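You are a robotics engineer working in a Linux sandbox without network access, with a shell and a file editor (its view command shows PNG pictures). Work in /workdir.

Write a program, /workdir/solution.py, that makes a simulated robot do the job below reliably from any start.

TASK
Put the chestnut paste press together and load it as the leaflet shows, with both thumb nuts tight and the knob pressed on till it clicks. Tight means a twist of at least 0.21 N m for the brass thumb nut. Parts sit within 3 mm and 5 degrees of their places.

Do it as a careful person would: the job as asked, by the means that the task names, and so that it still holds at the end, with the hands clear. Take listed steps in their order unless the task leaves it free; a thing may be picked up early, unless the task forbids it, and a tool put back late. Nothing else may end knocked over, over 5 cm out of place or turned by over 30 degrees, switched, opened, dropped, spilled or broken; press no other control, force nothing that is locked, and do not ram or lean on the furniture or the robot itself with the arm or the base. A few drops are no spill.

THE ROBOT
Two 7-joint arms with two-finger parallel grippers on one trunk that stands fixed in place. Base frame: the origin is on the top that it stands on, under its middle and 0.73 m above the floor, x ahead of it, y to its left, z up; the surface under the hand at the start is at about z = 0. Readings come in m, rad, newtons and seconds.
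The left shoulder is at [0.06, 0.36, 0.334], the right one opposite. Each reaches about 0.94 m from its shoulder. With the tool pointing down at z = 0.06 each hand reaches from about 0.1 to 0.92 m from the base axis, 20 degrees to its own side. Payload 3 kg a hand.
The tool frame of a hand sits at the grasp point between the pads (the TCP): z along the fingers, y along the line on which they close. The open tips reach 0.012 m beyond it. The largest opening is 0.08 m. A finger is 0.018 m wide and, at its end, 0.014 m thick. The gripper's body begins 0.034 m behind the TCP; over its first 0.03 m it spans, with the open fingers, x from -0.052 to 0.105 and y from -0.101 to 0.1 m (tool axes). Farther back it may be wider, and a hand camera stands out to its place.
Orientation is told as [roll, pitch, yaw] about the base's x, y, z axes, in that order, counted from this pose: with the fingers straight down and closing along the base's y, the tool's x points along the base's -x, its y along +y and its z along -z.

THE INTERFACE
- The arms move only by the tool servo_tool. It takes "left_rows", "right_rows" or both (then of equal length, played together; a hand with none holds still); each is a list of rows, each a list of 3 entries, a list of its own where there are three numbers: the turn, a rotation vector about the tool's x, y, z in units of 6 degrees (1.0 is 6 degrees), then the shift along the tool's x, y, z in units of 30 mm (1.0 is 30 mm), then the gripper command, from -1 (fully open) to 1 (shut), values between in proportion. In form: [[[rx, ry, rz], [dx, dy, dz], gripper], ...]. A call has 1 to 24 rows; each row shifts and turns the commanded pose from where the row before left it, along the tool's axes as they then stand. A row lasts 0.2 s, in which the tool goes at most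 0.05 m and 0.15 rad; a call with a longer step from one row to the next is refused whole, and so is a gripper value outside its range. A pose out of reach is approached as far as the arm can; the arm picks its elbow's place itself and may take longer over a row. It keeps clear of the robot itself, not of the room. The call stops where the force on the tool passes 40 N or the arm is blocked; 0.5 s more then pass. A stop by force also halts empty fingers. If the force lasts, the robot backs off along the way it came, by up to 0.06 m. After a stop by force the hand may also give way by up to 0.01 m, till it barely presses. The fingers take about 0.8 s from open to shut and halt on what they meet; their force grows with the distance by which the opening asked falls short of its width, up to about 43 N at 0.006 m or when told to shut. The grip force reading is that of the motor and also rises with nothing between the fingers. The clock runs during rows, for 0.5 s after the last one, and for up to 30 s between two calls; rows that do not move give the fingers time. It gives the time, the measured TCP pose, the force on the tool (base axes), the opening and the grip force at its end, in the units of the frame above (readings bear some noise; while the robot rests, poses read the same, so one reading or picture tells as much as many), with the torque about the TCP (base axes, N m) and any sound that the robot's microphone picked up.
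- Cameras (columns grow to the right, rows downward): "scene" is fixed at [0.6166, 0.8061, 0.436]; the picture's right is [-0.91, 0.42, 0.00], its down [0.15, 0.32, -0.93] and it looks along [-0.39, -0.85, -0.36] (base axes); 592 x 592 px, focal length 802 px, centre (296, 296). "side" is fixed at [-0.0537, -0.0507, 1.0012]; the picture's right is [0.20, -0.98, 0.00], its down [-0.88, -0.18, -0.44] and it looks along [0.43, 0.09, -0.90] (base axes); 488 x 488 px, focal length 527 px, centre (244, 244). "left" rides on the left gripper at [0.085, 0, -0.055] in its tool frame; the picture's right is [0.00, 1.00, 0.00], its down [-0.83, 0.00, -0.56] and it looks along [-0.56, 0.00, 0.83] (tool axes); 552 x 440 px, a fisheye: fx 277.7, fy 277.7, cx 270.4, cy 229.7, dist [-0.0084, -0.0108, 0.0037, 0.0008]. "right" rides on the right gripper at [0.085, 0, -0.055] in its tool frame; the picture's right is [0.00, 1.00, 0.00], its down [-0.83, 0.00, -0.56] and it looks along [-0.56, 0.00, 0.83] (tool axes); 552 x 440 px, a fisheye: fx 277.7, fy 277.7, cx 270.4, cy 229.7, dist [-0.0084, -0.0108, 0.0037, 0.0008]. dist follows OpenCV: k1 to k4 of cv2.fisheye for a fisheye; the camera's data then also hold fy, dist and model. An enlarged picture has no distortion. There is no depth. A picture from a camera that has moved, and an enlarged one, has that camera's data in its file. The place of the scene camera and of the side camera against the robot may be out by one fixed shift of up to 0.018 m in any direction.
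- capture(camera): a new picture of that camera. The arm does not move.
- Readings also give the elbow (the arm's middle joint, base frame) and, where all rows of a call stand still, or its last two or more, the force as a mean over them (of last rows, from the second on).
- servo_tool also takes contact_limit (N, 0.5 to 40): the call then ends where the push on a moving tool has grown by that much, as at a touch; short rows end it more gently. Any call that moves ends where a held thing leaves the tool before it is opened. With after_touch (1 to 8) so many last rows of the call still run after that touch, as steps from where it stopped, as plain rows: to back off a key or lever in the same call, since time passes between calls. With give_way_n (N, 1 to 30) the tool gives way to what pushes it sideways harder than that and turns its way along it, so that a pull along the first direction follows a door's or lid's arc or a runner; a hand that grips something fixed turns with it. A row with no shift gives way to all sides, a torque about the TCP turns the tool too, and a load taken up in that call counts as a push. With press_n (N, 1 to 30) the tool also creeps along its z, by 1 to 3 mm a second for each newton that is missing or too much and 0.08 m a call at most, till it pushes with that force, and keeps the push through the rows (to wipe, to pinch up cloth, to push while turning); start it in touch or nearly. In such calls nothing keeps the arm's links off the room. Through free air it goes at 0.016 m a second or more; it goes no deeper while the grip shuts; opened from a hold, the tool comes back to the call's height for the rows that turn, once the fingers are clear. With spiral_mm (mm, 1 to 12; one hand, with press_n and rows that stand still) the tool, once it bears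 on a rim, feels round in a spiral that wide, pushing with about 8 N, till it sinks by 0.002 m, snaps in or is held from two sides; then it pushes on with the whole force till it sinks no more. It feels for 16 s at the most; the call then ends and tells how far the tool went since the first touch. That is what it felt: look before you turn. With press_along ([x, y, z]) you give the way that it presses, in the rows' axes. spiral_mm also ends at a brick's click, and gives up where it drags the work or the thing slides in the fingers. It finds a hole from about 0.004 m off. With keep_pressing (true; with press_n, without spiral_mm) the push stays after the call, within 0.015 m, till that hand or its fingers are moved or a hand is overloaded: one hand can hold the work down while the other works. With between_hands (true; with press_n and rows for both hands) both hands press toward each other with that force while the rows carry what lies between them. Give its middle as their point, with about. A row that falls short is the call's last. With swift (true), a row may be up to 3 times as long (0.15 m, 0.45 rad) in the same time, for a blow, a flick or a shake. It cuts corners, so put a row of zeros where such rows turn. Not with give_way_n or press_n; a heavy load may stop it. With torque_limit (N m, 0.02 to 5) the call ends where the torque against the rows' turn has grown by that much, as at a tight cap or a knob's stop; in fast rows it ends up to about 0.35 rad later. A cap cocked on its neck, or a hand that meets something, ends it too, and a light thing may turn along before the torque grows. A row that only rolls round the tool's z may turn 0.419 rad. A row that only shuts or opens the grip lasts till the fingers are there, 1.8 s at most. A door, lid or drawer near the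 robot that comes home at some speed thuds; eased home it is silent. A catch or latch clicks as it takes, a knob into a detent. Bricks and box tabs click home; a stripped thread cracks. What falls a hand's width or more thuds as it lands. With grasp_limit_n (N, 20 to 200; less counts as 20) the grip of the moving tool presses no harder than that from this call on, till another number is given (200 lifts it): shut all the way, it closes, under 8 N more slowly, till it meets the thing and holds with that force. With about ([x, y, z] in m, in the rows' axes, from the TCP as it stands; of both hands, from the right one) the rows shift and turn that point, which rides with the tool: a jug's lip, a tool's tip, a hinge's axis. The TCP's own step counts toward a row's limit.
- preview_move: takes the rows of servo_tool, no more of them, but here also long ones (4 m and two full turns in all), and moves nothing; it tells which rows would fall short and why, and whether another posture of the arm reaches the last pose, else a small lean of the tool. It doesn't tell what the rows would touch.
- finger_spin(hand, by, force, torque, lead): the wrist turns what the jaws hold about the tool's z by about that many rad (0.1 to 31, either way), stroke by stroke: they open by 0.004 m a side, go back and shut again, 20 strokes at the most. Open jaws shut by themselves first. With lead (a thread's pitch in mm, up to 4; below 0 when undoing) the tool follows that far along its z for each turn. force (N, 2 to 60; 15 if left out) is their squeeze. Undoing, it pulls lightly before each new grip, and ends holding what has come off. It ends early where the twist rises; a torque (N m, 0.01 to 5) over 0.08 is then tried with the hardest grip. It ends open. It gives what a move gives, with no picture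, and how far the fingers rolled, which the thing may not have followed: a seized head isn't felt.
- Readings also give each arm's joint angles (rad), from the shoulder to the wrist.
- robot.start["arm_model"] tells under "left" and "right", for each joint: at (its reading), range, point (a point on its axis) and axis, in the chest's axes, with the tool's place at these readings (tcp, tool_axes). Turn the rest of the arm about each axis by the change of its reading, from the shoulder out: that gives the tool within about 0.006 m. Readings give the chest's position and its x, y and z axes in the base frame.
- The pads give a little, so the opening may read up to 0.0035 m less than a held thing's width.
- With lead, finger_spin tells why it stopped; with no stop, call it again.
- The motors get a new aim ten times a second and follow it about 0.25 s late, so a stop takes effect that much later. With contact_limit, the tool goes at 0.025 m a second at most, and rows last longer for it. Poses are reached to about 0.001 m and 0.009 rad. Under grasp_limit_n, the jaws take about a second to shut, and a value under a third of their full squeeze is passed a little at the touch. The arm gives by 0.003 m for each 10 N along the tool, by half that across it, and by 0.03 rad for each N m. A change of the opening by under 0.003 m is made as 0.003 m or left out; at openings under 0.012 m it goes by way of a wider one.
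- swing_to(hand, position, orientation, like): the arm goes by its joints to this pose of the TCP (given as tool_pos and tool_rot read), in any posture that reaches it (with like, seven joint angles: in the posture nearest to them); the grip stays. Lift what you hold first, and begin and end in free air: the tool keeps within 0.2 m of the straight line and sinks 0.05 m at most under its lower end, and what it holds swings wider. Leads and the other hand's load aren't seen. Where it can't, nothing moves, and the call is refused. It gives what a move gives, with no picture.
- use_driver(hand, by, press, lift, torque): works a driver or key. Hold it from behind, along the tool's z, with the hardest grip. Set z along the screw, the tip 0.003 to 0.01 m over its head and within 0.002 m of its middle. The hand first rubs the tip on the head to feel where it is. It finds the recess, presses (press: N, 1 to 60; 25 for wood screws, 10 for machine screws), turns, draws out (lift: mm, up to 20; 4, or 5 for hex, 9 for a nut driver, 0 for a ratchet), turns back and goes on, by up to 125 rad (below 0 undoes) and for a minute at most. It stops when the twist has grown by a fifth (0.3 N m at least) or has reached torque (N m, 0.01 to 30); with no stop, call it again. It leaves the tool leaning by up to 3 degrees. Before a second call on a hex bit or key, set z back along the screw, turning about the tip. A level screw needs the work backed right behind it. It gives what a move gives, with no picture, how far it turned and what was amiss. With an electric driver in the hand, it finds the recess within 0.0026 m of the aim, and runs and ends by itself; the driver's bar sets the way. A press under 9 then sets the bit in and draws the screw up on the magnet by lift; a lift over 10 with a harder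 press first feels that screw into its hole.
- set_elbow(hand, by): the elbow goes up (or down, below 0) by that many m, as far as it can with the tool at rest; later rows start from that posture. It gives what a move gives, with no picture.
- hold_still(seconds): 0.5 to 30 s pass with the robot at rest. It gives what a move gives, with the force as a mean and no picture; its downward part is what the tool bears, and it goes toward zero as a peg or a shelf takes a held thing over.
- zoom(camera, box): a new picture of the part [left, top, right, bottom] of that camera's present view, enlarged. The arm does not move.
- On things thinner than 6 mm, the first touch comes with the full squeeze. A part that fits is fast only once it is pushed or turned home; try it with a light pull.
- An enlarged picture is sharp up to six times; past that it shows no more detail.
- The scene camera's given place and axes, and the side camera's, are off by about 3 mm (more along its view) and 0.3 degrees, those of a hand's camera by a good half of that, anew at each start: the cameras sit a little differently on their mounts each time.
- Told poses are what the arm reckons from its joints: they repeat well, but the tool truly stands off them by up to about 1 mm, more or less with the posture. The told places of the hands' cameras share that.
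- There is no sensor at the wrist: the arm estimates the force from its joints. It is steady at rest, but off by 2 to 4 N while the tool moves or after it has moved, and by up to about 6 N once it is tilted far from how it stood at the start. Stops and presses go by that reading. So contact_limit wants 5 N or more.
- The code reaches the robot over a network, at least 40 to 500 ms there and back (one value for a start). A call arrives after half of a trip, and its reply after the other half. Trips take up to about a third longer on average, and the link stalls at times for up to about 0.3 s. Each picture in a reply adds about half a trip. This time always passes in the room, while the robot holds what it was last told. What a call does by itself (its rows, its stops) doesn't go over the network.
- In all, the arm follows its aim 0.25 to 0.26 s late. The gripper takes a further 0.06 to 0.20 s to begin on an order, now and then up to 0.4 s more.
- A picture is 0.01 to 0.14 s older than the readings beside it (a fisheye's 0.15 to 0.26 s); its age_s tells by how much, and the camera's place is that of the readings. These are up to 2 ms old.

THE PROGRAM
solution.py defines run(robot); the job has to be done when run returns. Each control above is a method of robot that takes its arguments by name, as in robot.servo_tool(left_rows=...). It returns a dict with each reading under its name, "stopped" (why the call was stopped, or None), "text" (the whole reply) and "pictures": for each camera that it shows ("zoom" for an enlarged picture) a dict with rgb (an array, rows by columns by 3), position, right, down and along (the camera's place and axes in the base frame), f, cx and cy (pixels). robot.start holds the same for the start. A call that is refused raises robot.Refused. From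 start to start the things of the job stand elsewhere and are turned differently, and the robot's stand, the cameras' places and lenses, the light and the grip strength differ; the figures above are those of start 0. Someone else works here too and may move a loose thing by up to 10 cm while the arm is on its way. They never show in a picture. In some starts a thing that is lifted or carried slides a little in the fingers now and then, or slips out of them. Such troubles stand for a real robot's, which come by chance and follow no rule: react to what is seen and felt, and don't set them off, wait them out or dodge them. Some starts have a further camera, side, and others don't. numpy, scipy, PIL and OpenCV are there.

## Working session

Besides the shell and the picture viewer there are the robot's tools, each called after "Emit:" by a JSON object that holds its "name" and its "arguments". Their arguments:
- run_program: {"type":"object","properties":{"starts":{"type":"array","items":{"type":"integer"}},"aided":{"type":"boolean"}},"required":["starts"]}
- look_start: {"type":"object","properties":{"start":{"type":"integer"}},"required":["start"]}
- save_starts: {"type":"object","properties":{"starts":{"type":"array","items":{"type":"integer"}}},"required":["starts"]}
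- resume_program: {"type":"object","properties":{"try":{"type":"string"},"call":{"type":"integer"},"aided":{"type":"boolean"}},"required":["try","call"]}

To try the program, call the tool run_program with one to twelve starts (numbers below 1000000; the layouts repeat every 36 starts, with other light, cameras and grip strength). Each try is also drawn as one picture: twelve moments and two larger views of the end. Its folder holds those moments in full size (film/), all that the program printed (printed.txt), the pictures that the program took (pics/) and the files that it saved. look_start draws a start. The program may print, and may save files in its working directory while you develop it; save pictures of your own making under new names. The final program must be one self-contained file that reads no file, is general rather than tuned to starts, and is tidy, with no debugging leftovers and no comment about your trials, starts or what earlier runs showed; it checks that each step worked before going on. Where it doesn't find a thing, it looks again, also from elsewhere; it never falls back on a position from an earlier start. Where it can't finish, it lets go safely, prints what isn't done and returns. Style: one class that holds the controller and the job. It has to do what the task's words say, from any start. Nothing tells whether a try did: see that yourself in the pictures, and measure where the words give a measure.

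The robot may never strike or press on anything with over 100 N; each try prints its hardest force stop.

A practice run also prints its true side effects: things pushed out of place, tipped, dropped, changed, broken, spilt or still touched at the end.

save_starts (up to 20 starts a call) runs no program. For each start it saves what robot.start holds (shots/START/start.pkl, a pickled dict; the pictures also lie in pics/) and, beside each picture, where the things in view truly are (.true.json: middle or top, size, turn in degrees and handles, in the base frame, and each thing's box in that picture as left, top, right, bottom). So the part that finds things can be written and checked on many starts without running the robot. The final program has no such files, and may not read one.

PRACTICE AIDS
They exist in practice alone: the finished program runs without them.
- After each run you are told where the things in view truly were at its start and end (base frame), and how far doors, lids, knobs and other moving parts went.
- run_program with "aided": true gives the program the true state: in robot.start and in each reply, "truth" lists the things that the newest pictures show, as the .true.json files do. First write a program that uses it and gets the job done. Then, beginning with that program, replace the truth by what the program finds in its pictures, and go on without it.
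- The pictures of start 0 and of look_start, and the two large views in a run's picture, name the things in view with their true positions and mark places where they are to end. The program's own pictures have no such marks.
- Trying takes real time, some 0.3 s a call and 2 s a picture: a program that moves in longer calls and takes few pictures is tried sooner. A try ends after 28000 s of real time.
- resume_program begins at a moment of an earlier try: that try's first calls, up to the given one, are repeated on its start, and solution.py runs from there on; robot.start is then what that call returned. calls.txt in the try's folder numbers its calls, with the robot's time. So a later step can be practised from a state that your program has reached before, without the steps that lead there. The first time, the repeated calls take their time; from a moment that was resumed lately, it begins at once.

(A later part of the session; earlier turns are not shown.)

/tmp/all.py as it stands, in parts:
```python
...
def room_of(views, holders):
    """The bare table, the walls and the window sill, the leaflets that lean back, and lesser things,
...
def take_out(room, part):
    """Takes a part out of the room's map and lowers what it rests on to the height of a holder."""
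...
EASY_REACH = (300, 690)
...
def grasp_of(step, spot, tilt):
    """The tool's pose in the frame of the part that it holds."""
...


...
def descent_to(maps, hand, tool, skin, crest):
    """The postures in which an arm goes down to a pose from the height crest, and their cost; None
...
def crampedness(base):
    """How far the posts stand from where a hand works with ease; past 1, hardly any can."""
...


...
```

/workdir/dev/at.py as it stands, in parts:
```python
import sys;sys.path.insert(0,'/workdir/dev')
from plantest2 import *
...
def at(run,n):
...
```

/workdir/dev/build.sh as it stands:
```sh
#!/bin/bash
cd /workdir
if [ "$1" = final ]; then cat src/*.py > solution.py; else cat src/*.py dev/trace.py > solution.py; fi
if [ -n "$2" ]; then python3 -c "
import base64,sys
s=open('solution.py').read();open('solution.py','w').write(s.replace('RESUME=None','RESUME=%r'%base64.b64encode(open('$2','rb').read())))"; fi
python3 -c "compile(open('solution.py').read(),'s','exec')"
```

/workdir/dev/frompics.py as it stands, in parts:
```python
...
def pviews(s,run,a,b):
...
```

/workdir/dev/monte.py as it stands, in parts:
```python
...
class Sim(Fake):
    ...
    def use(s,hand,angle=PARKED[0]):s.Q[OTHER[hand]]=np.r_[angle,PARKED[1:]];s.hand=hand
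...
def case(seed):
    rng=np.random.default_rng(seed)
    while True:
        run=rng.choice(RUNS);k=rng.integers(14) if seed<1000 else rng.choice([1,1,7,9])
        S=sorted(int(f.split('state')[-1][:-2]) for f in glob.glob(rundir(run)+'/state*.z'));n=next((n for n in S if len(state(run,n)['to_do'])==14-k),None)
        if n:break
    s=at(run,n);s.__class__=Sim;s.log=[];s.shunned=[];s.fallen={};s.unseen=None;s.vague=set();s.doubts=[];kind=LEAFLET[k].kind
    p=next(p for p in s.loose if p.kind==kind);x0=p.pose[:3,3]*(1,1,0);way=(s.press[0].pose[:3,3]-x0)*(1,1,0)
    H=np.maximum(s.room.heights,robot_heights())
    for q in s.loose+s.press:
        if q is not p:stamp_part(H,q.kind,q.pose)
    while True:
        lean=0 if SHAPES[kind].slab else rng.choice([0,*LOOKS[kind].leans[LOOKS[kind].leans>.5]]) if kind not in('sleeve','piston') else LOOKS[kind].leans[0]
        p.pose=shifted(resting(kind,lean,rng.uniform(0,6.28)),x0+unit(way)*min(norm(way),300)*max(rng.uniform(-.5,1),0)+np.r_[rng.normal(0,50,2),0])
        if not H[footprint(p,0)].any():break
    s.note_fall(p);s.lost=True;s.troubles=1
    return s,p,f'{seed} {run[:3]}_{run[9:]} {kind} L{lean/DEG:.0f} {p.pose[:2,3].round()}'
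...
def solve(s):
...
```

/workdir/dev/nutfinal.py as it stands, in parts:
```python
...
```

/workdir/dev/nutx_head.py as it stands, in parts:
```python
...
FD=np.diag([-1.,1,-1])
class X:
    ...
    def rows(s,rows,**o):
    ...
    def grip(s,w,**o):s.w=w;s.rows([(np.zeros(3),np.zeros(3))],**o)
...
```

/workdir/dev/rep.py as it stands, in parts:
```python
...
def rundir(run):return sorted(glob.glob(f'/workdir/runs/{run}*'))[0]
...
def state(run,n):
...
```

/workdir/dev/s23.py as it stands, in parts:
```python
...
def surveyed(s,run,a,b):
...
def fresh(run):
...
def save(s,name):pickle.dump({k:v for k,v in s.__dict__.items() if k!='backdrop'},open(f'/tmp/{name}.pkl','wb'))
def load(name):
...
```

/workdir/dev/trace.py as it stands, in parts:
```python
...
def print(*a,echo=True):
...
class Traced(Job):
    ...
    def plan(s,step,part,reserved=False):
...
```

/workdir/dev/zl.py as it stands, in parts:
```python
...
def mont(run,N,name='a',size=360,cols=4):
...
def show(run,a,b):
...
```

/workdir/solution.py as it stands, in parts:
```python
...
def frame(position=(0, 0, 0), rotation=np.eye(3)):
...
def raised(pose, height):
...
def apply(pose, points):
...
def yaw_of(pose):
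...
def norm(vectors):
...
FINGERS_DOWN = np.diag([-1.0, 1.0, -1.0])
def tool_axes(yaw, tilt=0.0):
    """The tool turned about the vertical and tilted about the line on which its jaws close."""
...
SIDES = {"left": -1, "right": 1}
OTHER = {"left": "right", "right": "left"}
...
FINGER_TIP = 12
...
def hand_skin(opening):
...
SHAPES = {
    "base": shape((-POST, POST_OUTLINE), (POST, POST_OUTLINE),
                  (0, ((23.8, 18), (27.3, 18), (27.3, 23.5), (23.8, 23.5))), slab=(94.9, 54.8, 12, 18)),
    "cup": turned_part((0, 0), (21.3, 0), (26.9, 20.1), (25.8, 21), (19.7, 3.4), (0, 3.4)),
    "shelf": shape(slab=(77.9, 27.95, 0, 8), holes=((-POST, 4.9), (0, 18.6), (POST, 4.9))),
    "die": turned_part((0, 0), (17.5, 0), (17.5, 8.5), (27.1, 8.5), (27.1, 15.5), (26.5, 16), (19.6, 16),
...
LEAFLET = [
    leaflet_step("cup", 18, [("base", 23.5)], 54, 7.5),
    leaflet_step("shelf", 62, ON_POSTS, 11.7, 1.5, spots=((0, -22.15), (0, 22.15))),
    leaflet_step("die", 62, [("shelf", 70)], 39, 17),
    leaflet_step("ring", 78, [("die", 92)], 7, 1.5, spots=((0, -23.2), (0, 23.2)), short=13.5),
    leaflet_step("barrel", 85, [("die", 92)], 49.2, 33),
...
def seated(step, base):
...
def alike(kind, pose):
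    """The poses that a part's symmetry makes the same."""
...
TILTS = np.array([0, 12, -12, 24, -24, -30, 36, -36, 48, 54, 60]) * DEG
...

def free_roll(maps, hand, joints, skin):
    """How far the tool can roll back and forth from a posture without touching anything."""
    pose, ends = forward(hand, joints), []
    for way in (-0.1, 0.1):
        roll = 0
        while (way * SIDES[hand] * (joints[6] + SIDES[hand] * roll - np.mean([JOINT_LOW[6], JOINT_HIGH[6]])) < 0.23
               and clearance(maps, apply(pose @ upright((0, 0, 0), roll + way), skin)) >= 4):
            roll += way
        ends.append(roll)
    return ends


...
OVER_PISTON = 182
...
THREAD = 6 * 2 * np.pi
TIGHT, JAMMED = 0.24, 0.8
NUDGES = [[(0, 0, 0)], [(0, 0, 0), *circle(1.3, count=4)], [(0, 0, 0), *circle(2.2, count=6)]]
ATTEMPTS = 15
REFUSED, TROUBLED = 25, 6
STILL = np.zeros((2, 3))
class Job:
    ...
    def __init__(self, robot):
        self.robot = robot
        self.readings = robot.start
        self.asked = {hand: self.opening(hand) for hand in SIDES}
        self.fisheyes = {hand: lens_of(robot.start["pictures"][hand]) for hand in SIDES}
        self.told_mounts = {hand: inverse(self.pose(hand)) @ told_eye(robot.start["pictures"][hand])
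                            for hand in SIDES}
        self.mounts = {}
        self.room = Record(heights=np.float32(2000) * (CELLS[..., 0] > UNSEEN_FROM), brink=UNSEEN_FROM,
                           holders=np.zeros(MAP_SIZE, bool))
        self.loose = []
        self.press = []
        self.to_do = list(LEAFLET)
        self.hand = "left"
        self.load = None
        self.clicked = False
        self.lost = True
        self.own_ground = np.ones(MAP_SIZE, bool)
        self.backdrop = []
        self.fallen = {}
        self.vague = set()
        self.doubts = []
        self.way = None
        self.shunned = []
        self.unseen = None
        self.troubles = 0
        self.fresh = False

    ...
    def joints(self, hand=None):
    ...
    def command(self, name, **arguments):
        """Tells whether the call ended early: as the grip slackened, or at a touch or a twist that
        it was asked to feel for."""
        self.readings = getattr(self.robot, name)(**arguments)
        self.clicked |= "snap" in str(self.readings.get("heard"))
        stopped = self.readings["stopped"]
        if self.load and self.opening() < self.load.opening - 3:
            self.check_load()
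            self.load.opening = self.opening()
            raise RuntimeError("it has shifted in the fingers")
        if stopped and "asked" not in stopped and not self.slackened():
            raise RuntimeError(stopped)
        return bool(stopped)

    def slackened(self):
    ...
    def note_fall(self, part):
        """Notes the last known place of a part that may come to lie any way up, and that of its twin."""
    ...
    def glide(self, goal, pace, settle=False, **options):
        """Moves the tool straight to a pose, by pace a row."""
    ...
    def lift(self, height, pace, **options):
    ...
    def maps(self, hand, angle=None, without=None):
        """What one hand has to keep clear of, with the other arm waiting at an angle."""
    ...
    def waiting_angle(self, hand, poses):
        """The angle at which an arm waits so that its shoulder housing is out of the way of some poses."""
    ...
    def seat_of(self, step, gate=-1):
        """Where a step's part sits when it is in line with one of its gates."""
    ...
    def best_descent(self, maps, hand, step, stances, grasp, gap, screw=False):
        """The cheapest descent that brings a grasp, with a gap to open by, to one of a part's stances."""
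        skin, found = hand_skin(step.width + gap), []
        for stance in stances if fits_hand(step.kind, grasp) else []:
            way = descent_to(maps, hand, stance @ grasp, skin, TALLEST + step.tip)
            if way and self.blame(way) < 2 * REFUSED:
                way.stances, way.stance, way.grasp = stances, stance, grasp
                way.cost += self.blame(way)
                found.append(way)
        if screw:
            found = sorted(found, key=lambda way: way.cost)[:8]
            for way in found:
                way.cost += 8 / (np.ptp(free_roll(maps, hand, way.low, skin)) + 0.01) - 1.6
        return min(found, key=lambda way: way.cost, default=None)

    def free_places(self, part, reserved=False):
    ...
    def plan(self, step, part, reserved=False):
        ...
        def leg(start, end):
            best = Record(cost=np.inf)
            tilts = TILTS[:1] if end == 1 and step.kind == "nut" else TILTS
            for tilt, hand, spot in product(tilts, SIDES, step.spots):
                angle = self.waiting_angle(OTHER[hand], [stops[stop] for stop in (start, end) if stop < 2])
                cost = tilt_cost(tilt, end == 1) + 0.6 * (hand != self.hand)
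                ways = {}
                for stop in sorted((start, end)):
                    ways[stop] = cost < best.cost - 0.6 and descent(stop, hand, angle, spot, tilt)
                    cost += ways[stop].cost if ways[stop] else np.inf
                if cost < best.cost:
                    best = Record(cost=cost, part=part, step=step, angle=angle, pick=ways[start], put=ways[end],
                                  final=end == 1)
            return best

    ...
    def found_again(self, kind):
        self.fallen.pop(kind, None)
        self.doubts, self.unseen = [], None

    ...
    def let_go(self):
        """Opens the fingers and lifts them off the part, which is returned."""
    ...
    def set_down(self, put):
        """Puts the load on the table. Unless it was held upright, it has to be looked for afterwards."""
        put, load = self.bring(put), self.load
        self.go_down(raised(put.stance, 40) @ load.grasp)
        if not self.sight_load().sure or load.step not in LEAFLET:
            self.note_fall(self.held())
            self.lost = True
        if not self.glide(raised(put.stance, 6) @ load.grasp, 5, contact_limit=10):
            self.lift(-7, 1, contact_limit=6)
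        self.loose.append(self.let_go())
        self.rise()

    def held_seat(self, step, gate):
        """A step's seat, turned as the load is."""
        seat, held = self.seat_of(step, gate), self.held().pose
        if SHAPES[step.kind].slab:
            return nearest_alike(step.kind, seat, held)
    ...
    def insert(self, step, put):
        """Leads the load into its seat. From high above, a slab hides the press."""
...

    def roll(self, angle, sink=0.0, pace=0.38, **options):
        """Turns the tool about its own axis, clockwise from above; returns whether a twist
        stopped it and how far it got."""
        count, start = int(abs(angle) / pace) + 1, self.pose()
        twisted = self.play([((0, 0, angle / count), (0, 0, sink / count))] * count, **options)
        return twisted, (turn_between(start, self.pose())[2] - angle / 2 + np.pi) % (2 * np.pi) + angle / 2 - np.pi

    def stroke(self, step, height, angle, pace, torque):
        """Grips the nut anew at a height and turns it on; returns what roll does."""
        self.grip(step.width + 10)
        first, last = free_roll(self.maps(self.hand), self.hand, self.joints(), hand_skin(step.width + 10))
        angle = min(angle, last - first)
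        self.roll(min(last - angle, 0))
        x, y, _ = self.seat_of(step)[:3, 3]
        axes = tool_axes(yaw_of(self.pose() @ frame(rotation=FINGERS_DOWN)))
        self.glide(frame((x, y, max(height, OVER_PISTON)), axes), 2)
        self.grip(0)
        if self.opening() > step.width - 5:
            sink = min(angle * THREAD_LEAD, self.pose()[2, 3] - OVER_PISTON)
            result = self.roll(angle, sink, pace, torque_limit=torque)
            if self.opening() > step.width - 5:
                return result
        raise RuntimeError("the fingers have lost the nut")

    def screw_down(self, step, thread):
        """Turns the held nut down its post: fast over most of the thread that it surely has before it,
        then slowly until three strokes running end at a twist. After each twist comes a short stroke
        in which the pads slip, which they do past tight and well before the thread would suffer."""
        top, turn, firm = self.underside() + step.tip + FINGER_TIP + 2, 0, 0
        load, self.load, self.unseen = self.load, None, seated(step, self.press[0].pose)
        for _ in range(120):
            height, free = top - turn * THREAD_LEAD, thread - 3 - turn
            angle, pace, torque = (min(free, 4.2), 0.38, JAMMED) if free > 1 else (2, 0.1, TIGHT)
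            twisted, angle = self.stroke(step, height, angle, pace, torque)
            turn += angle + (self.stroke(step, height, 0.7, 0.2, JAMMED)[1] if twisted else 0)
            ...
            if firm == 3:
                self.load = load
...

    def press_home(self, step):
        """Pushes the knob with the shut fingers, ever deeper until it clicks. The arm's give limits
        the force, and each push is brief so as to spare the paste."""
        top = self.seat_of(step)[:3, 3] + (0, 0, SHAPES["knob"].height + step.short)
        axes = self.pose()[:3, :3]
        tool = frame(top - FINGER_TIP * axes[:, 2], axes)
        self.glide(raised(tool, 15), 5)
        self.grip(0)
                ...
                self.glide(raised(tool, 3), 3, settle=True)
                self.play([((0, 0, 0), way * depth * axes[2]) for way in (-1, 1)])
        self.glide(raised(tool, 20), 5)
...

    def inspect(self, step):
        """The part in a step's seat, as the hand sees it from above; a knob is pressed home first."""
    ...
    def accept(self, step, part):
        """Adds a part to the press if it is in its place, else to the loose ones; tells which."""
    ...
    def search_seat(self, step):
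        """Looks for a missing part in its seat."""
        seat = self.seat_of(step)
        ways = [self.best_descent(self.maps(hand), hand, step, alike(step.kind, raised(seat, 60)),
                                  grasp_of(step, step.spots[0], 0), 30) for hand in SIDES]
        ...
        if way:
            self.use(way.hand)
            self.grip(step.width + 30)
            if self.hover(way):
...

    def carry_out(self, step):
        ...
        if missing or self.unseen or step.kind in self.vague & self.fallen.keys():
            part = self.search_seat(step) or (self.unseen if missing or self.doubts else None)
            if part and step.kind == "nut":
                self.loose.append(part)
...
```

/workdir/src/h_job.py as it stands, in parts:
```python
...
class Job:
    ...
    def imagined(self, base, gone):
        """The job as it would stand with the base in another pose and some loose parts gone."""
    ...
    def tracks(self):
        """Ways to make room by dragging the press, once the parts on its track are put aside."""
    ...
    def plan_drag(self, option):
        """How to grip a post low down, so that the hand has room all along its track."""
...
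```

```bash
cd /workdir; dev/e <<'EOF'
sub('G','''def free_roll(maps, hand, joints, skin):
    """How far the tool can roll back and forth from a posture without touching anything."""''','''def free_roll(maps, hand, joints, skin, margin):
    """How far the tool can roll back and forth from a posture and keep a margin from everything."""''')
sub('G','''roll + way), skin)) >= 4):''','''roll + way), skin)) >= margin):''')
sub('H','''            for way in found:
                way.cost += 8 / (np.ptp(free_roll(maps, hand, way.low, skin)) + 0.01) - 1.6
        return min(found, key=lambda way: way.cost, default=None)''','''            for way in found:
                span = np.ptp(free_roll(maps, hand, way.low, skin, 6))
                way.cost += 8 / span - 1.6 if span > 2 * SHORTEST_STROKE else np.inf
        return min((way for way in found if way.cost < np.inf), key=lambda way: way.cost, default=None)''')
sub('H','''TIGHT, JAMMED = 0.24, 0.8
''','''TIGHT, JAMMED = 0.24, 0.8
SHORTEST_STROKE = 0.55
''')
sub('H','''if end == 1 and step.kind == "nut" else TILTS''','''if end == 1 and step.kind in ("nut", "knob") else TILTS''')
sub('H','''self.joints(), hand_skin(step.width + 10))
        angle = min''','''self.joints(), hand_skin(step.width + 10), 4)
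        if last - first < SHORTEST_STROKE:
            raise RuntimeError("the hand has no room to turn it")
        angle = min''')
sub('H','''        axes = tool_axes(yaw_of(self.pose() @ frame(rotation=FINGERS_DOWN)))
        self.glide(frame((x, y, max(height, OVER_PISTON)), axes), 2)''','''        self.glide(self.plumb_at((x, y, max(height, OVER_PISTON))), 2)''')
sub('H','''    def roll(self, angle''','''    def plumb_at(self, position):
        """A pose of the tool with the fingers straight down, rolled as they are now."""
        return frame(position, tool_axes(yaw_of(self.pose() @ frame(rotation=FINGERS_DOWN))))

    def roll(self, angle''')
sub('H','''        """Pushes the knob with the shut fingers, ever deeper until it clicks. The arm's give limits
        the force, and each push is brief so as to spare the paste."""
        top = self.seat_of(step)[:3, 3] + (0, 0, SHAPES["knob"].height + step.short)
        axes = self.pose()[:3, :3]
        tool = frame(top - FINGER_TIP * axes[:, 2], axes)
''','''        """Pushes the knob squarely with the shut fingers, ever deeper until it clicks. The arm's give
        limits the force, and each push is brief so as to spare the paste."""
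        tool = self.plumb_at(apply(self.seat_of(step), (0, 0, SHAPES["knob"].height + step.short + FINGER_TIP)))
''')
sub('H','''way * depth * axes[2]) for way in (-1, 1)])''','''(0, 0, way * depth)) for way in (1, -1)])''')
sub('H','''        ways = [self.best_descent(self.maps(hand), hand, step, alike(step.kind, raised(seat, 60)),''','''        angles = {hand: self.waiting_angle(OTHER[hand], [seat]) for hand in SIDES}
        ways = [self.best_descent(self.maps(hand, angles[hand]), hand, step, alike(step.kind, raised(seat, 60)),''')
sub('H','''            self.use(way.hand)
''','''            self.use(way.hand, angles[way.hand])
''')
sub('H','''        self.unseen = None
        self.troubles''','''        self.unseen = False
        self.troubles''')
sub('H','''self.doubts, self.unseen = [], None''','''self.doubts, self.unseen = [], False''')
sub('H','''self.load, None, seated(step, self.press[0].pose)''','''self.load, None, True''')
sub('H','''            part = self.search_seat(step) or (self.unseen if missing or self.doubts else None)
''','''            left_there = self.unseen and (missing or (len(self.doubts) < 2 if step.kind == "nut" else self.doubts))
            part = self.search_seat(step) or (seated(step, self.press[0].pose) if left_there else None)
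''')
sub('H','''        self.let_go()
        self.lift(45, 15, settle=True)
        part, assumed = self.inspect(step), seated(step, self.press[0].pose)
        if part or self.clicked:
            return self.accept(step, assumed if self.clicked else part)
        self.unseen, self.way = None if step.kind == "knob" else assumed, None
''','''        self.note_fall(self.let_go())
        self.lift(45, 15, settle=True)
        part = self.inspect(step)
        if part or self.clicked:
            return self.accept(step, seated(step, self.press[0].pose) if self.clicked else part)
        self.unseen, self.way = step.kind != "knob", None
''')
sub('H','''        if stopped and "asked" not in stopped and not self.slackened():
''','''        if stopped and "asked" not in stopped and not self.slackened():
            self.troubles += KNOCK * ("passed its limit" in stopped)
''')
sub('H','''ATTEMPTS = 15
''','''ATTEMPTS, KNOCK = 15, 3
''')
EOF
grep -n "unseen\|free_roll" src/*.py dev/trace.py | cut -c1-170; grep -n "def tool_axes" -A5 src/*.py; grep -n "def apply" -A4 src/*.py
cat > /tmp/chk.py <<'EOF'
import sys;sys.path.insert(0,'/workdir/dev')
from s23 import *
import monte,os
from at import at,state
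s=load('s30');s.__class__=monte.Sim;s.log=[];s.unseen=False;s.lost=False;s.fresh=False;s.load=None
while s.to_do:
    t=time.time();ok=monte.solve(s);print('s30',s.to_do[0].kind,ok,s.log,s.press[0].pose[:2,3].round(),'%.0fs'%(time.time()-t),flush=True)
    if not ok:break
    s.press.append(seated(s.to_do.pop(0),s.press[0].pose));s.log=[];s.troubles=0;s.load=None
for run in ['057_start78','057_start73','046_start14','058_start77','054_start72','058_start81','060_start56','056_start75','047_start18','042_start11','057_start84','055_start52']:
    S=sorted(int(f.split('state')[-1][:-2]) for f in glob.glob(rundir(run)+'/state*.z'));out=[]
    for k in (11,12,13):
        n=next((n for n in S[len(S)//2:] if len(state(run,n)['to_do'])==14-k),None)
        if n:
            try:
                s=at(run,n);s.fallen={};st=LEAFLET[k];pl=min((s.plan(st,p) for p in s.loose if p.kind==st.kind),key=lambda p:p.cost);out.append('%s %.1f'%(st.kind,pl.cost))
            except Exception as e:out.append(repr(e))
    print(run,out,flush=True)
EOF
cd dev; OMP_NUM_THREADS=1 nohup python3 /tmp/chk.py > /tmp/chk.txt 2>&1 &
cd /workdir; cat dev/nutx_head.py > dev/knobx.py; cat >> dev/knobx.py <<'EOF'
class K(X):
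    def pose(s):return np.array(s.r[s.h+'_tool_pos'])*1000,Rotation.from_euler('xyz',s.r[s.h+'_tool_rot']).as_matrix()@FD
    def go(s,p,A,pace,still=2):
        q,M=s.pose();t=Rotation.from_matrix(M.T@A).as_rotvec();n=int(max(np.linalg.norm(p-q)/pace,np.linalg.norm(t)/.12))+1
        s.rows([(t/n,(p-q)@M@Rotation.from_rotvec(t*i/n).as_matrix()/n) for i in range(n)]+[(np.zeros(3),np.zeros(3))]*still)
    def T(s,k):return next(t for t in s.r['truth'] if k in t['name'])
    def tell(s,tag):print(tag,[(k[:5],round(s.T(k)['centre'][2]*1000),[round(z*1000) for z in s.T(k)['foot_top_z']],s.T(k)['tilt']) for k in('paste roll','piston','round knob')],s.T('round knob')['centre'][:2])
def begin(robot):
    h=min(('left','right'),key=lambda h:np.linalg.norm(np.array(robot.start[h+'_tool_pos'])-(.306,.08,.29)))
    s=K(robot,h);s.w=46;robot.capture(camera='scene');s.grip(46);s.tell('start')
    q,M=s.pose();B=M@FD;s.A=Rotation.from_euler('z',np.arctan2(B[1,0],B[0,0])).as_matrix()@FD
    s.p=np.r_[np.array(s.T('round knob')['centre'][:2])*1000,242]
    s.go(s.p+(0,0,15),s.A,5);s.grip(0);return s
def pokes(s,depths,gap=3,**o):
    for d in depths:
        s.go(s.p+(0,0,gap),s.A,3);s.rows([((0,0,0),(0,0,d)),((0,0,0),(0,0,-d))],**o);hit='snap' in str(s.r.get('heard'));s.tell('poke %g'%d)
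        if hit:break
    s.go(s.p+(0,0,20),s.A,5);s.tell('after')
EOF
cat dev/knobx.py > solution.py; cat >> solution.py <<'EOF'
def run(robot):
    s=begin(robot);pokes(s,(18,22,26,29,32,35))
EOF
```

```text
src/g_plan.py:144:def free_roll(maps, hand, joints, skin, margin):
src/h_job.py:54:        self.unseen = False
src/h_job.py:427:                span = np.ptp(free_roll(maps, hand, way.low, skin, 6))
src/h_job.py:640:        self.doubts, self.unseen = [], False
src/h_job.py:780:        first, last = free_roll(self.maps(self.hand), self.hand, self.joints(), hand_skin(step.width + 10), 4)
src/h_job.py:800:        load, self.load, self.unseen = self.load, None, True
src/h_job.py:868:        if missing or self.unseen or step.kind in self.vague & self.fallen.keys():
src/h_job.py:869:            left_there = self.unseen and (missing or (len(self.doubts) < 2 if step.kind == "nut" else self.doubts))
src/h_job.py:916:        self.unseen, self.way = step.kind != "knob", None
src/a_geom.py:93:def tool_axes(yaw, tilt=0.0):
src/a_geom.py-94-    """The tool turned about the vertical and tilted about the line on which its jaws close."""
src/a_geom.py-95-    return spin(2, yaw) @ spin(1, tilt) @ FINGERS_DOWN
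src/a_geom.py-96-
src/a_geom.py-97-
src/a_geom.py:52:def apply(pose, points):
src/a_geom.py-53-    return np.asarray(points) @ pose[:3, :3].T + pose[:3, 3]
src/a_geom.py-54-
src/a_geom.py-55-
src/a_geom.py-56-def inverse(pose):
```

Emit:
{"name": "resume_program", "arguments": {"try": "063_start29", "call": 887, "aided": true}}

```text
start 29: the program ran to its end; ended at 1448 s after 7 calls; force stops 0; side effects: none; picture: runs/064_start29/film.png
truly, at the start (base frame, m): press base middle [0.306, 0.08, 0.089], turned -90.0 degrees; catch cup middle [0.18, -0.069, 0.01], turned 110.0 degrees; barrel shelf middle [0.245, 0.273, 0.019], turned -25.0 degrees; perforated die middle [0.277, -0.339, 0.015], turned 129.0 degrees; red seal ring middle [0.323, -0.12, 0.004], turned -31.0 degrees; clear barrel middle [0.055, -0.105, 0.025], turned 82.0 degrees; chestnut paste roll middle [0.38, -0.24, 0.018], turned 159.0 degrees; piston middle [0.183, -0.331, 0.043], turned -19.0 degrees; long sleeve middle [0.412, 0.242, 0.053], turned -83.0 degrees; long sleeve middle [0.419, 0.186, 0.053], turned -83.0 degrees; top bar middle [0.282, 0.351, 0.02], turned -25.0 degrees; guide bush middle [0.124, -0.21, 0.009], turned 78.0 degrees; brass thumb nut middle [0.166, 0.096, 0.007], turned 132.0 degrees; brass thumb nut middle [0.519, -0.264, 0.007], turned -141.0 degrees; round knob middle [0.428, 0.006, 0.013], turned -133.0 degrees; press leaflet middle [0.592, 0.062, 0.133], turned -87.0 degrees
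truly, at the end (base frame, m): press base middle [0.306, 0.08, 0.089], turned -90.0 degrees; catch cup middle [0.306, 0.08, 0.028], turned -102.0 degrees; barrel shelf middle [0.306, 0.081, 0.066], turned -90.0 degrees; perforated die middle [0.307, 0.081, 0.077], turned 169.0 degrees; red seal ring middle [0.307, 0.081, 0.081], turned 26.0 degrees; clear barrel middle [0.307, 0.081, 0.11], turned -87.0 degrees; chestnut paste roll middle [0.308, 0.082, 0.109], turned 141.0 degrees; piston middle [0.307, 0.081, 0.169], turned -110.0 degrees; long sleeve middle [0.306, 0.017, 0.111], turned -53.0 degrees; long sleeve middle [0.306, 0.141, 0.111], turned -100.0 degrees; top bar middle [0.306, 0.08, 0.157], turned 90.0 degrees; guide bush middle [0.307, 0.081, 0.161], turned 58.0 degrees; brass thumb nut middle [0.306, 0.142, 0.169], turned 164.0 degrees; brass thumb nut middle [0.306, 0.018, 0.169], turned 152.0 degrees; round knob middle [0.307, 0.081, 0.215], turned -104.0 degrees; peg block middle [0.415, 0.214, 0.015], turned -83.0 degrees
truly, parts that move: window sash turns from 0 (shut) to 80 (open) degrees: 0 at the start, 0 to 0 on the way, 0 at the end
start [('paste', 109, [91, 126], 0), ('pisto', 169, [126, 212], 0), ('round', 216, [204, 229], 0)] [0.307, 0.081]
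HEARD snap
poke 18 [('paste', 109, [91, 126], 0), ('pisto', 169, [126, 212], 0), ('round', 215, [203, 228], 0)] [0.307, 0.081]
after [('paste', 109, [91, 126], 0), ('pisto', 169, [126, 212], 0), ('round', 215, [203, 228], 0)] [0.307, 0.081]
```

```bash
cat /tmp/chk.txt | cut -c1-200
```

```text
s30 nut False ['S', 'no hand can bring it to its place'] [220. 250.] 101s
057_start78 ['nut inf', 'nut 3.0', 'knob 2.1']
057_start73 ['nut 4.6', 'nut 3.6', 'knob 14.2']
046_start14 ['nut 10.3', 'nut 20.5', 'knob 2.8']
058_start77 ['nut 3.5', 'nut 5.4', 'knob 4.6']
054_start72 ['nut 3.6', 'nut 4.5', 'knob 2.7']
058_start81 ['nut 5.1', 'nut 4.6', 'knob 3.9']
060_start56 ['nut 2.8', 'nut 19.7', 'knob 2.1']
056_start75 ['nut 3.4', 'nut 4.2', 'knob 2.1']
047_start18 ['nut 2.9', 'nut 6.2', 'knob 3.0']
042_start11 ['nut 4.1', 'nut 6.7', 'knob 2.7']
057_start84 ['nut 3.1', 'nut 4.5', 'knob 5.8']
055_start52 ['nut 3.7', 'nut 4.0', 'knob 18.0']
```

```bash
cd /workdir; (timeout 170 dev/py > /tmp/c1.txt 2>&1 <<'EOF'
from s23 import *
from at import at,state
run='057_start78'
S=sorted(int(f.split('state')[-1][:-2]) for f in glob.glob(rundir(run)+'/state*.z'))
n=next(n for n in S[len(S)//2:] if len(state(run,n)['to_do'])==3);s=at(run,n);st=LEAFLET[11]
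seat=raised(s.seat_of(st),6);print(seat[:3,3])
for h in SIDES:
    a=s.waiting_angle(OTHER[h],[seat]);m=s.maps(h,a);g=grasp_of(st,(0,0),0)
    W=[descent_to(m,h,x@g,hand_skin(36),283) for x in alike('nut',seat)];W=sorted([w for w in W if w],key=lambda w:w.cost)
    for w in W[:4]:print(h,a,round(w.cost,1),[np.round(free_roll(m,h,w.low,hand_skin(36),k),1).tolist() for k in(2,4,6,10)])
EOF
) & timeout 170 dev/py <<'EOF'
from s23 import *
s=load('s30');s.unseen=False;s.backdrop=[];st=LEAFLET[11]
wide,close=pviews(s,'063_start30',1410,1480);print(len(wide))
s.room=room_of(wide,s.room.holders)
for p in s.press[:1]+s.loose:take_out(s.room,p)
save(s,'s30b')
T=sorted(s.tracks(),key=lambda o:o.cost);print(len(T))
for o in T[:14]:
    j=s.imagined(o.poses[-1],o.gone);seat=raised(j.seat_of(st),6);out=[]
    for h in ['right']:
        m=j.maps(h,j.waiting_angle(OTHER[h],[seat]));g=grasp_of(st,(0,0),0)
        W=[descent_to(m,h,x@g,hand_skin(36),283) for x in alike('nut',seat)[::3]];W=sorted([w for w in W if w],key=lambda w:w.cost)
        out+=[(round(w.cost,1),[round(np.ptp(free_roll(m,h,w.low,hand_skin(36),k)),1) for k in(2,4,6)]) for w in W[:1]]
    print(o.at,o.way.round(),round(o.cost,1),len(o.gone),'drag %.1f'%s.plan_drag(o).cost,seat[:2,3].round(),str(out).replace('np.float64',''),flush=True)
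EOF
wait; cat /tmp/c1.txt
```

```text
12
42
-62 [59. 12.  0.] 4.2 0 drag inf [217. 263.] [((2.0), [(1.3), (1.3), (1.2)])]
-62 [ 12. -59.   0.] 4.2 0 drag inf [170. 192.] [((2.0), [(2.3), (2.0), (2.0)])]
-62 [ 33. -50.   0.] 4.2 0 drag inf [191. 201.] [((2.0), [(4.7), (4.7), (4.7)])]
-62 [ 50. -33.   0.] 4.2 0 drag inf [208. 218.] [((1.4), [(4.7), (4.7), (4.7)])]
-62 [ 59. -12.   0.] 4.2 0 drag inf [217. 239.] [((2.0), [(2.0), (1.9), (1.8)])]
62 [59. 12.  0.] 4.2 0 drag inf [217. 256.] [((2.0), [(1.5), (1.4), (1.4)])]
62 [-12. -59.   0.] 4.2 0 drag inf [152. 229.] [((2.0), [(0.7), (0.6), (0.6)])]
62 [ 12. -59.   0.] 4.2 0 drag 18.2 [175. 227.] [((2.0), [(1.1), (1.0), (1.0)])]
62 [ 33. -50.   0.] 4.2 0 drag inf [195. 229.] [((2.0), [(1.5), (1.4), (1.4)])]
62 [ 50. -33.   0.] 4.2 0 drag inf [210. 236.] [((2.0), [(1.8), (1.8), (1.6)])]
62 [ 59. -12.   0.] 4.2 0 drag inf [217. 245.] [((2.0), [(1.8), (1.7), (1.7)])]
62 [50. 33.  0.] 4.9 0 drag inf [209. 265.] [((2.0), [(1.1), (1.0), (1.0)])]
-62 [98. 20.  0.] 5.0 0 drag inf [256. 271.] [((1.4), [(4.7), (4.7), (4.7)])]
-62 [-20. -98.   0.] 5.0 0 drag inf [139. 153.] [((2.1), [(4.7), (4.7), (4.7)])]
[222.92 315.63 168.  ]
right -2.599 2.0 [[-0.1, 0.8], [-0.1, 0.8], [0.0, 0.7], [0.0, 0.7]]
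right -2.599 2.0 [[-0.3, 0.6], [-0.2, 0.6], [-0.2, 0.6], [-0.2, 0.5]]
right -2.599 2.0 [[-0.8, 0.1], [-0.8, 0.1], [-0.7, 0.0], [-0.7, 0.0]]
right -2.599 2.0 [[-0.4, 0.4], [-0.4, 0.4], [-0.4, 0.4], [-0.3, 0.4]]
```

```bash
cd /workdir; dev/e <<'EOF'
sub('H','SHORTEST_STROKE = 0.55','SHORTEST_STROKE = 0.35')
sub('H','span > 2 * SHORTEST_STROKE','span > SHORTEST_STROKE + 0.1')
sub('G','''EASY_REACH = (300, 690)
''','''EASY_REACH = (300, 690)
SHOULDER_GAP = 185
''')
sub('G','''    """How far the posts stand from where a hand works with ease; past 1, hardly any can."""''','''    """How far the posts stand from where a hand works with ease, within its reach and off the other
    arm's shoulder; past 1, hardly any can."""''')
sub('G','''    return np.maximum((EASY_REACH[0] - spans) / 25, (spans - EASY_REACH[1]) / 62).min(0).max(initial=0)''','''    strains = [(EASY_REACH[0] - spans) / 25, (spans - EASY_REACH[1]) / 62, (SHOULDER_GAP - spans[::-1]) / 25]
    return np.max(strains, 0).min(0).max(initial=0)''')
EOF
(timeout 200 dev/py > /tmp/c1.txt 2>&1 <<'EOF'
from s23 import *
import monte
s=load('s30b');s.__class__=monte.Sim;s.log=[];s.unseen=False;s.lost=True;s.load=None
while s.to_do:
    t=time.time();ok=monte.solve(s);print('late',s.to_do[0].kind,ok,s.log,s.press[0].pose[:2,3].round(),'%.0fs'%(time.time()-t),flush=True)
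    if not ok:break
    s.press.append(seated(s.to_do.pop(0),s.press[0].pose));s.log=[];s.troubles=0;s.load=None
EOF
) & timeout 200 dev/py <<'EOF'
from s23 import *
import monte
run='063_start30'
s=fresh(run);s.fallen={};s.doubts=[];s.shunned=[];s.vague=set();s.troubles=0
surveyed(s,run,1,50);print(crampedness(s.press[0].pose))
s.__class__=monte.Sim;s.log=[];s.unseen=False;s.lost=True;s.load=None;s.to_do=list(LEAFLET)
while s.to_do:
    t=time.time();ok=monte.solve(s);print(s.to_do[0].kind,ok,s.log,s.press[0].pose[:2,3].round(),'%.0fs'%(time.time()-t),flush=True)
    if not ok:break
    s.press.append(seated(s.to_do.pop(0),s.press[0].pose));s.log=[];s.troubles=0;s.load=None
EOF
wait; cat /tmp/c1.txt
```

```text
True []
1.3934596759653493
cup True ['S', 'drag', 'S', 'IN'] [234. 205.] 19s
shelf True ['shelf>0', 'IN'] [234. 205.] 4s
die True ['IN'] [234. 205.] 1s
ring True ['IN'] [234. 205.] 1s
barrel True ['IN'] [234. 205.] 1s
paste True ['IN'] [234. 205.] 1s
piston True ['IN'] [234. 205.] 1s
sleeve True ['sleeve>0', 'IN'] [234. 205.] 24s
sleeve True ['IN'] [234. 205.] 1s
bar True ['IN'] [234. 205.] 0s
bush True ['IN'] [234. 205.] 2s
nut True ['IN'] [234. 205.] 6s
nut True ['IN'] [234. 205.] 1s
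knob True ['IN'] [234. 205.] 1s
late nut True ['S', 'drag', 'S', 'IN'] [234. 208.] 115s
late nut True ['IN'] [234. 208.] 1s
late knob True ['IN'] [234. 208.] 1s
```

```bash
cd /workdir; dev/build.sh final; awk 'length>120' solution.py; cp solution.py dev/final_v3.py; diff dev/final_v2.py solution.py | grep '^>' | cut -c1-130
```

```text
> SHOULDER_GAP = 185
> def free_roll(maps, hand, joints, skin, margin):
>     """How far the tool can roll back and forth from a posture and keep a margin from everything."""
>                and clearance(maps, apply(pose @ upright((0, 0, 0), roll + way), skin)) >= margin):
>     """How far the posts stand from where a hand works with ease, within its reach and off the other
>     arm's shoulder; past 1, hardly any can."""
>     strains = [(EASY_REACH[0] - spans) / 25, (spans - EASY_REACH[1]) / 62, (SHOULDER_GAP - spans[::-1]) / 25]
>     return np.max(strains, 0).min(0).max(initial=0)
> SHORTEST_STROKE = 0.35
> ATTEMPTS, KNOCK = 15, 3
>         self.unseen = False
>             self.troubles += KNOCK * ("passed its limit" in stopped)
>                 span = np.ptp(free_roll(maps, hand, way.low, skin, 6))
>                 way.cost += 8 / span - 1.6 if span > SHORTEST_STROKE + 0.1 else np.inf
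>         return min((way for way in found if way.cost < np.inf), key=lambda way: way.cost, default=None)
>             tilts = TILTS[:1] if end == 1 and step.kind in ("nut", "knob") else TILTS
>         self.doubts, self.unseen = [], False
>     def plumb_at(self, position):
>         """A pose of the tool with the fingers straight down, rolled as they are now."""
>         return frame(position, tool_axes(yaw_of(self.pose() @ frame(rotation=FINGERS_DOWN))))
> 
>         first, last = free_roll(self.maps(self.hand), self.hand, self.joints(), hand_skin(step.width + 10), 4)
>         if last - first < SHORTEST_STROKE:
>             raise RuntimeError("the hand has no room to turn it")
>         self.glide(self.plumb_at((x, y, max(height, OVER_PISTON))), 2)
>         load, self.load, self.unseen = self.load, None, True
>         """Pushes the knob squarely with the shut fingers, ever deeper until it clicks. The arm's give
>         limits the force, and each push is brief so as to spare the paste."""
>         tool = self.plumb_at(apply(self.seat_of(step), (0, 0, SHAPES["knob"].height + step.short + FINGER_TIP)))
>                 self.play([((0, 0, 0), (0, 0, way * depth)) for way in (1, -1)])
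>         angles = {hand: self.waiting_angle(OTHER[hand], [seat]) for hand in SIDES}
>         ways = [self.best_descent(self.maps(hand, angles[hand]), hand, step, alike(step.kind, raised(seat, 60)),
>             self.use(way.hand, angles[way.hand])
>             left_there = self.unseen and (missing or (len(self.doubts) < 2 if step.kind == "nut" else self.doubts))
>             part = self.search_seat(step) or (seated(step, self.press[0].pose) if left_there else None)
>         self.note_fall(self.let_go())
>         part = self.inspect(step)
>             return self.accept(step, seated(step, self.press[0].pose) if self.clicked else part)
>         self.unseen, self.way = step.kind != "knob", None
```

Emit:
{"name": "run_program", "arguments": {"starts": [32,33,34,35], "aided": false}}

```text
start 32: the program ran to its end; ended at 1181 s after 846 calls; force stops 0; side effects: none; picture: runs/065_start32/film.png
truly, at the start (base frame, m): press base middle [0.338, 0.276, 0.089], turned -112.0 degrees; catch cup middle [0.246, 0.087, 0.01], turned -112.0 degrees; barrel shelf middle [0.303, 0.436, 0.019], turned -3.0 degrees; perforated die middle [0.156, 0.099, 0.015], turned 64.0 degrees; red seal ring middle [0.51, -0.102, 0.004], turned -91.0 degrees; clear barrel middle [0.215, -0.087, 0.025], turned -56.0 degrees; chestnut paste roll middle [0.181, 0.196, 0.018], turned -172.0 degrees; piston middle [0.108, -0.043, 0.043], turned 8.0 degrees; long sleeve middle [0.43, 0.577, 0.053], turned -91.0 degrees; long sleeve middle [0.429, 0.521, 0.053], turned -91.0 degrees; top bar middle [0.307, 0.522, 0.02], turned -3.0 degrees; guide bush middle [0.001, 0.135, 0.009], turned -137.0 degrees; brass thumb nut middle [0.314, 0.047, 0.007],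 turned 164.0 degrees; brass thumb nut middle [0.355, -0.122, 0.007], turned -56.0 degrees; round knob middle [0.409, -0.035, 0.013], turned -97.0 degrees; press leaflet middle [0.583, 0.313, 0.133], turned -86.0 degrees
truly, at the end (base frame, m): press base middle [0.338, 0.276, 0.089], turned -112.0 degrees; catch cup middle [0.338, 0.275, 0.028], turned 126.0 degrees; barrel shelf middle [0.338, 0.275, 0.066], turned -112.0 degrees; perforated die middle [0.338, 0.274, 0.077], turned -9.0 degrees; red seal ring middle [0.339, 0.274, 0.081], turned -142.0 degrees; clear barrel middle [0.339, 0.275, 0.11], turned -79.0 degrees; chestnut paste roll middle [0.339, 0.275, 0.109], turned 95.0 degrees; piston middle [0.339, 0.275, 0.169], turned -36.0 degrees; long sleeve middle [0.315, 0.218, 0.111], turned 150.0 degrees; long sleeve middle [0.362, 0.333, 0.111], turned -4.0 degrees; top bar middle [0.339, 0.276, 0.157], turned 68.0 degrees; guide bush middle [0.339, 0.275, 0.161], turned 50.0 degrees; brass thumb nut middle [0.315, 0.218, 0.169], turned 56.0 degrees; brass thumb nut middle [0.362, 0.333, 0.169], turned -64.0 degrees; round knob middle [0.339, 0.275, 0.215], turned -148.0 degrees
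truly, parts that move: window sash turns from 0 (shut) to 80 (open) degrees: 0 at the start, 0 to 0 on the way, 0 at the end

start 33: the program ran to its end; ended at 1445 s after 887 calls; force stops 0; side effects: none; picture: runs/065_start33/film.png
truly, at the start (base frame, m): press base middle [0.287, 0.138, 0.089], turned -89.0 degrees; catch cup middle [0.273, -0.213, 0.01], turned 33.0 degrees; barrel shelf middle [0.265, 0.341, 0.019], turned -6.0 degrees; perforated die middle [0.155, -0.182, 0.015], turned -165.0 degrees; red seal ring middle [0.147, 0.241, 0.004], turned 14.0 degrees; clear barrel middle [0.16, -0.037, 0.025], turned -131.0 degrees; chestnut paste roll middle [0.403, 0.034, 0.018], turned 86.0 degrees; piston middle [0.29, -0.308, 0.043], turned -93.0 degrees; long sleeve middle [0.391, 0.316, 0.053], turned -71.0 degrees; long sleeve middle [0.41, 0.263, 0.053], turned -71.0 degrees; top bar middle [0.274, 0.426, 0.02], turned -6.0 degrees; guide bush middle [0.281, -0.076, 0.009], turned 13.0 degrees; brass thumb nut middle [0.422, -0.143, 0.007], turned -172.0 degrees; brass thumb nut middle [0.174, 0.058, 0.007], turned -16.0 degrees; round knob middle [0.49, -0.17, 0.013], turned 41.0 degrees; press leaflet middle [0.594, 0.105, 0.133], turned -88.0 degrees
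truly, at the end (base frame, m): press base middle [0.286, 0.138, 0.089], turned -89.0 degrees; catch cup middle [0.287, 0.138, 0.028], turned -6.0 degrees; barrel shelf middle [0.285, 0.139, 0.066], turned -89.0 degrees; perforated die middle [0.285, 0.139, 0.077], turned -144.0 degrees; red seal ring middle [0.285, 0.139, 0.081], turned -6.0 degrees; clear barrel middle [0.284, 0.139, 0.11], turned 140.0 degrees; chestnut paste roll middle [0.284, 0.139, 0.109], turned 83.0 degrees; piston middle [0.285, 0.139, 0.169], turned -112.0 degrees; long sleeve middle [0.285, 0.2, 0.111], turned 0.0 degrees; long sleeve middle [0.286, 0.077, 0.111], turned -130.0 degrees; top bar middle [0.286, 0.138, 0.157], turned -89.0 degrees; guide bush middle [0.285, 0.139, 0.161], turned 36.0 degrees; brass thumb nut middle [0.287, 0.076, 0.169], turned 68.0 degrees; brass thumb nut middle [0.286, 0.2, 0.169], turned -86.0 degrees; round knob middle [0.285, 0.139, 0.215], turned 101.0 degrees
nut: it has slipped out of the fingers

start 34: the program ran to its end; ended at 1532 s after 1046 calls; force stops 0; side effects: none; picture: runs/065_start34/film.png
truly, at the start (base frame, m): press base middle [0.272, 0.231, 0.089], turned -2.0 degrees; catch cup middle [0.183, 0.012, 0.01], turned 127.0 degrees; barrel shelf middle [0.262, 0.463, 0.019], turned -29.0 degrees; perforated die middle [0.067, 0.176, 0.015], turned -106.0 degrees; red seal ring middle [0.321, 0.338, 0.004], turned -9.0 degrees; clear barrel middle [0.332, -0.011, 0.025], turned -173.0 degrees; chestnut paste roll middle [0.475, -0.121, 0.018], turned 9.0 degrees; piston middle [0.417, 0.335, 0.043], turned -50.0 degrees; long sleeve middle [0.428, 0.462, 0.053], turned -81.0 degrees; long sleeve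 middle [0.437, 0.407, 0.053], turned -81.0 degrees; top bar middle [0.304, 0.538, 0.02], turned -29.0 degrees; guide bush middle [0.174, 0.137, 0.009], turned -89.0 degrees; brass thumb nut middle [0.253, -0.094, 0.007], turned -122.0 degrees; brass thumb nut middle [0.073, -0.08, 0.007], turned 33.0 degrees; round knob middle [0.412, -0.046, 0.013], turned 1.0 degrees; peg block middle [0.432, 0.434, 0.015], turned -81.0 degrees
truly, at the end (base frame, m): press base middle [0.272, 0.231, 0.089], turned -2.0 degrees; catch cup middle [0.272, 0.23, 0.028], turned 116.0 degrees; barrel shelf middle [0.273, 0.23, 0.066], turned -2.0 degrees; perforated die middle [0.272, 0.23, 0.077], turned -48.0 degrees; red seal ring middle [0.272, 0.231, 0.081], turned -108.0 degrees; clear barrel middle [0.272, 0.23, 0.11], turned 85.0 degrees; chestnut paste roll middle [0.273, 0.229, 0.109], turned 65.0 degrees; piston middle [0.272, 0.23, 0.169], turned 148.0 degrees; long sleeve middle [0.21, 0.233, 0.111], turned -84.0 degrees; long sleeve middle [0.334, 0.228, 0.111], turned -24.0 degrees; top bar middle [0.272, 0.23, 0.157], turned -2.0 degrees; guide bush middle [0.272, 0.23, 0.161], turned -3.0 degrees; brass thumb nut middle [0.21, 0.233, 0.169], turned -144.0 degrees; brass thumb nut middle [0.334, 0.228, 0.169], turned 139.0 degrees; round knob middle [0.272, 0.23, 0.215], turned 9.0 degrees
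truly, parts that move: window sash turns from 0 (shut) to 80 (open) degrees: 0 at the start, 0 to 0 on the way, 0 at the end
shelf: the shelf is not where it was

start 35: the program ran to its end; ended at 1383 s after 839 calls; force stops 0; side effects: none; picture: runs/065_start35/film.png
truly, at the start (base frame, m): press base middle [0.355, 0.124, 0.089], turned 1.0 degrees; catch cup middle [0.167, 0.176, 0.01], turned -144.0 degrees; barrel shelf middle [0.296, 0.341, 0.019], turned 6.0 degrees; perforated die middle [0.255, -0.079, 0.015], turned -103.0 degrees; red seal ring middle [0.543, -0.22, 0.004], turned 92.0 degrees; clear barrel middle [0.177, -0.089, 0.025], turned -14.0 degrees; chestnut paste roll middle [0.204, 0.093, 0.018], turned -169.0 degrees; piston middle [0.564, -0.097, 0.043], turned -125.0 degrees; long sleeve middle [0.438, 0.342, 0.053], turned -94.0 degrees; long sleeve middle [0.435, 0.286, 0.053], turned -94.0 degrees; top bar middle [0.287, 0.426, 0.02], turned 6.0 degrees; guide bush middle [0.24, 0.024, 0.009], turned -22.0 degrees; brass thumb nut middle [0.381, -0.213, 0.007], turned -158.0 degrees; brass thumb nut middle [0.323, -0.218, 0.007], turned -178.0 degrees; round knob middle [0.498, -0.092, 0.013], turned 110.0 degrees; press leaflet middle [0.575, 0.193, 0.133], turned -89.0 degrees
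truly, at the end (base frame, m): press base middle [0.355, 0.124, 0.089], turned 1.0 degrees; catch cup middle [0.356, 0.124, 0.028], turned -133.0 degrees; barrel shelf middle [0.356, 0.123, 0.066], turned -178.0 degrees; perforated die middle [0.357, 0.123, 0.077], turned 35.0 degrees; red seal ring middle [0.357, 0.123, 0.081], turned -106.0 degrees; clear barrel middle [0.357, 0.123, 0.11], turned -162.0 degrees; chestnut paste roll middle [0.357, 0.123, 0.109], turned -37.0 degrees; piston middle [0.356, 0.122, 0.169], turned 27.0 degrees; long sleeve middle [0.417, 0.125, 0.111], turned -51.0 degrees; long sleeve middle [0.294, 0.122, 0.111], turned -3.0 degrees; top bar middle [0.355, 0.123, 0.157], turned 1.0 degrees; guide bush middle [0.356, 0.122, 0.161], turned -14.0 degrees; brass thumb nut middle [0.293, 0.122, 0.169], turned -114.0 degrees; brass thumb nut middle [0.417, 0.125, 0.169], turned -173.0 degrees; round knob middle [0.356, 0.122, 0.215], turned -18.0 degrees
truly, parts that move: window sash turns from 0 (shut) to 80 (open) degrees: 0 at the start, 0 to 0 on the way, 0 at the end
piston: it has shifted in the fingers
```

```bash
cd /workdir/dev
(python3 nutfinal.py 063_start28 380,-113,-153 184,32,-148 364,345,-149 375,221,118
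python3 nutfinal.py 063_start31 298,-36,-3 116,16,-47 267,248,-3 373,312,-68
python3 nutfinal.py 065_start32 314,47,164 355,-122,-56 315,218,56 362,333,-64) &
python3 nutfinal.py 065_start33 422,-143,-172 174,58,-16 287,76,68 286,200,-86
python3 nutfinal.py 065_start34 253,-94,-122 73,-80,33 210,233,-144 334,228,139
python3 nutfinal.py 065_start35 381,-213,-158 323,-218,-178 293,122,-114 417,125,-173; wait
cd ..; dev/py <<'EOF'
from zl import *
N=show('065_start33',600,2000);mont('065_start33',N[-16:],'a',300,4)
EOF
```

```text
065_start33 ['20 deg past 6 turns = 0.41 N m', '?']
063_start28 ['?', '10 deg past 6 turns = 0.19 N m']
065_start34 ['20 deg past 6 turns = 0.40 N m', '22 deg past 6 turns = 0.44 N m']
063_start31 ['11 deg past 6 turns = 0.21 N m', '12 deg past 6 turns = 0.23 N m']
065_start35 ['17 deg past 6 turns = 0.34 N m', '16 deg past 6 turns = 0.32 N m']
065_start32 ['16 deg past 6 turns = 0.32 N m', '16 deg past 6 turns = 0.32 N m']
680 #627 [287.   77.7 245.8] tilt 0 yaw 43
688 #634 [174.7  57.8 282.5] tilt 0 yaw -10
691 #637 [173.9  58.2  51. ] tilt 0 yaw -10
741 #686 [207.5 110.9 283. ] tilt 9 yaw 0
745 #689 [206.8 111.1  51.5] tilt 12 yaw -0
762 #706 [ 420.8 -211.2   57.1] tilt 15 yaw -180
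773 #717 [ 421.  -209.4  283. ] tilt 1 yaw 10
776 #720 [ 420.  -209.4   50.7] tilt 0 yaw 10
794 #737 [283.7 201.  283.4] tilt 0 yaw 120
797 #740 [283.4 202.  229.6] tilt 1 yaw 120
899 #840 [285.7 201.3 245.3] tilt 0 yaw 48
905 #846 [ 490.9 -167.3  284.2] tilt 0 yaw 70
908 #849 [ 490.3 -168.1   61.7] tilt 0 yaw 70
924 #864 [283.5 139.6 284.9] tilt 0 yaw 130
926 #866 [283.2 139.4 273.1] tilt 0 yaw 130
936 #876 [283.9 139.8 294.2] tilt 0 yaw 130
944 #884 [282.3 141.2 306. ] tilt 0 yaw 130
```

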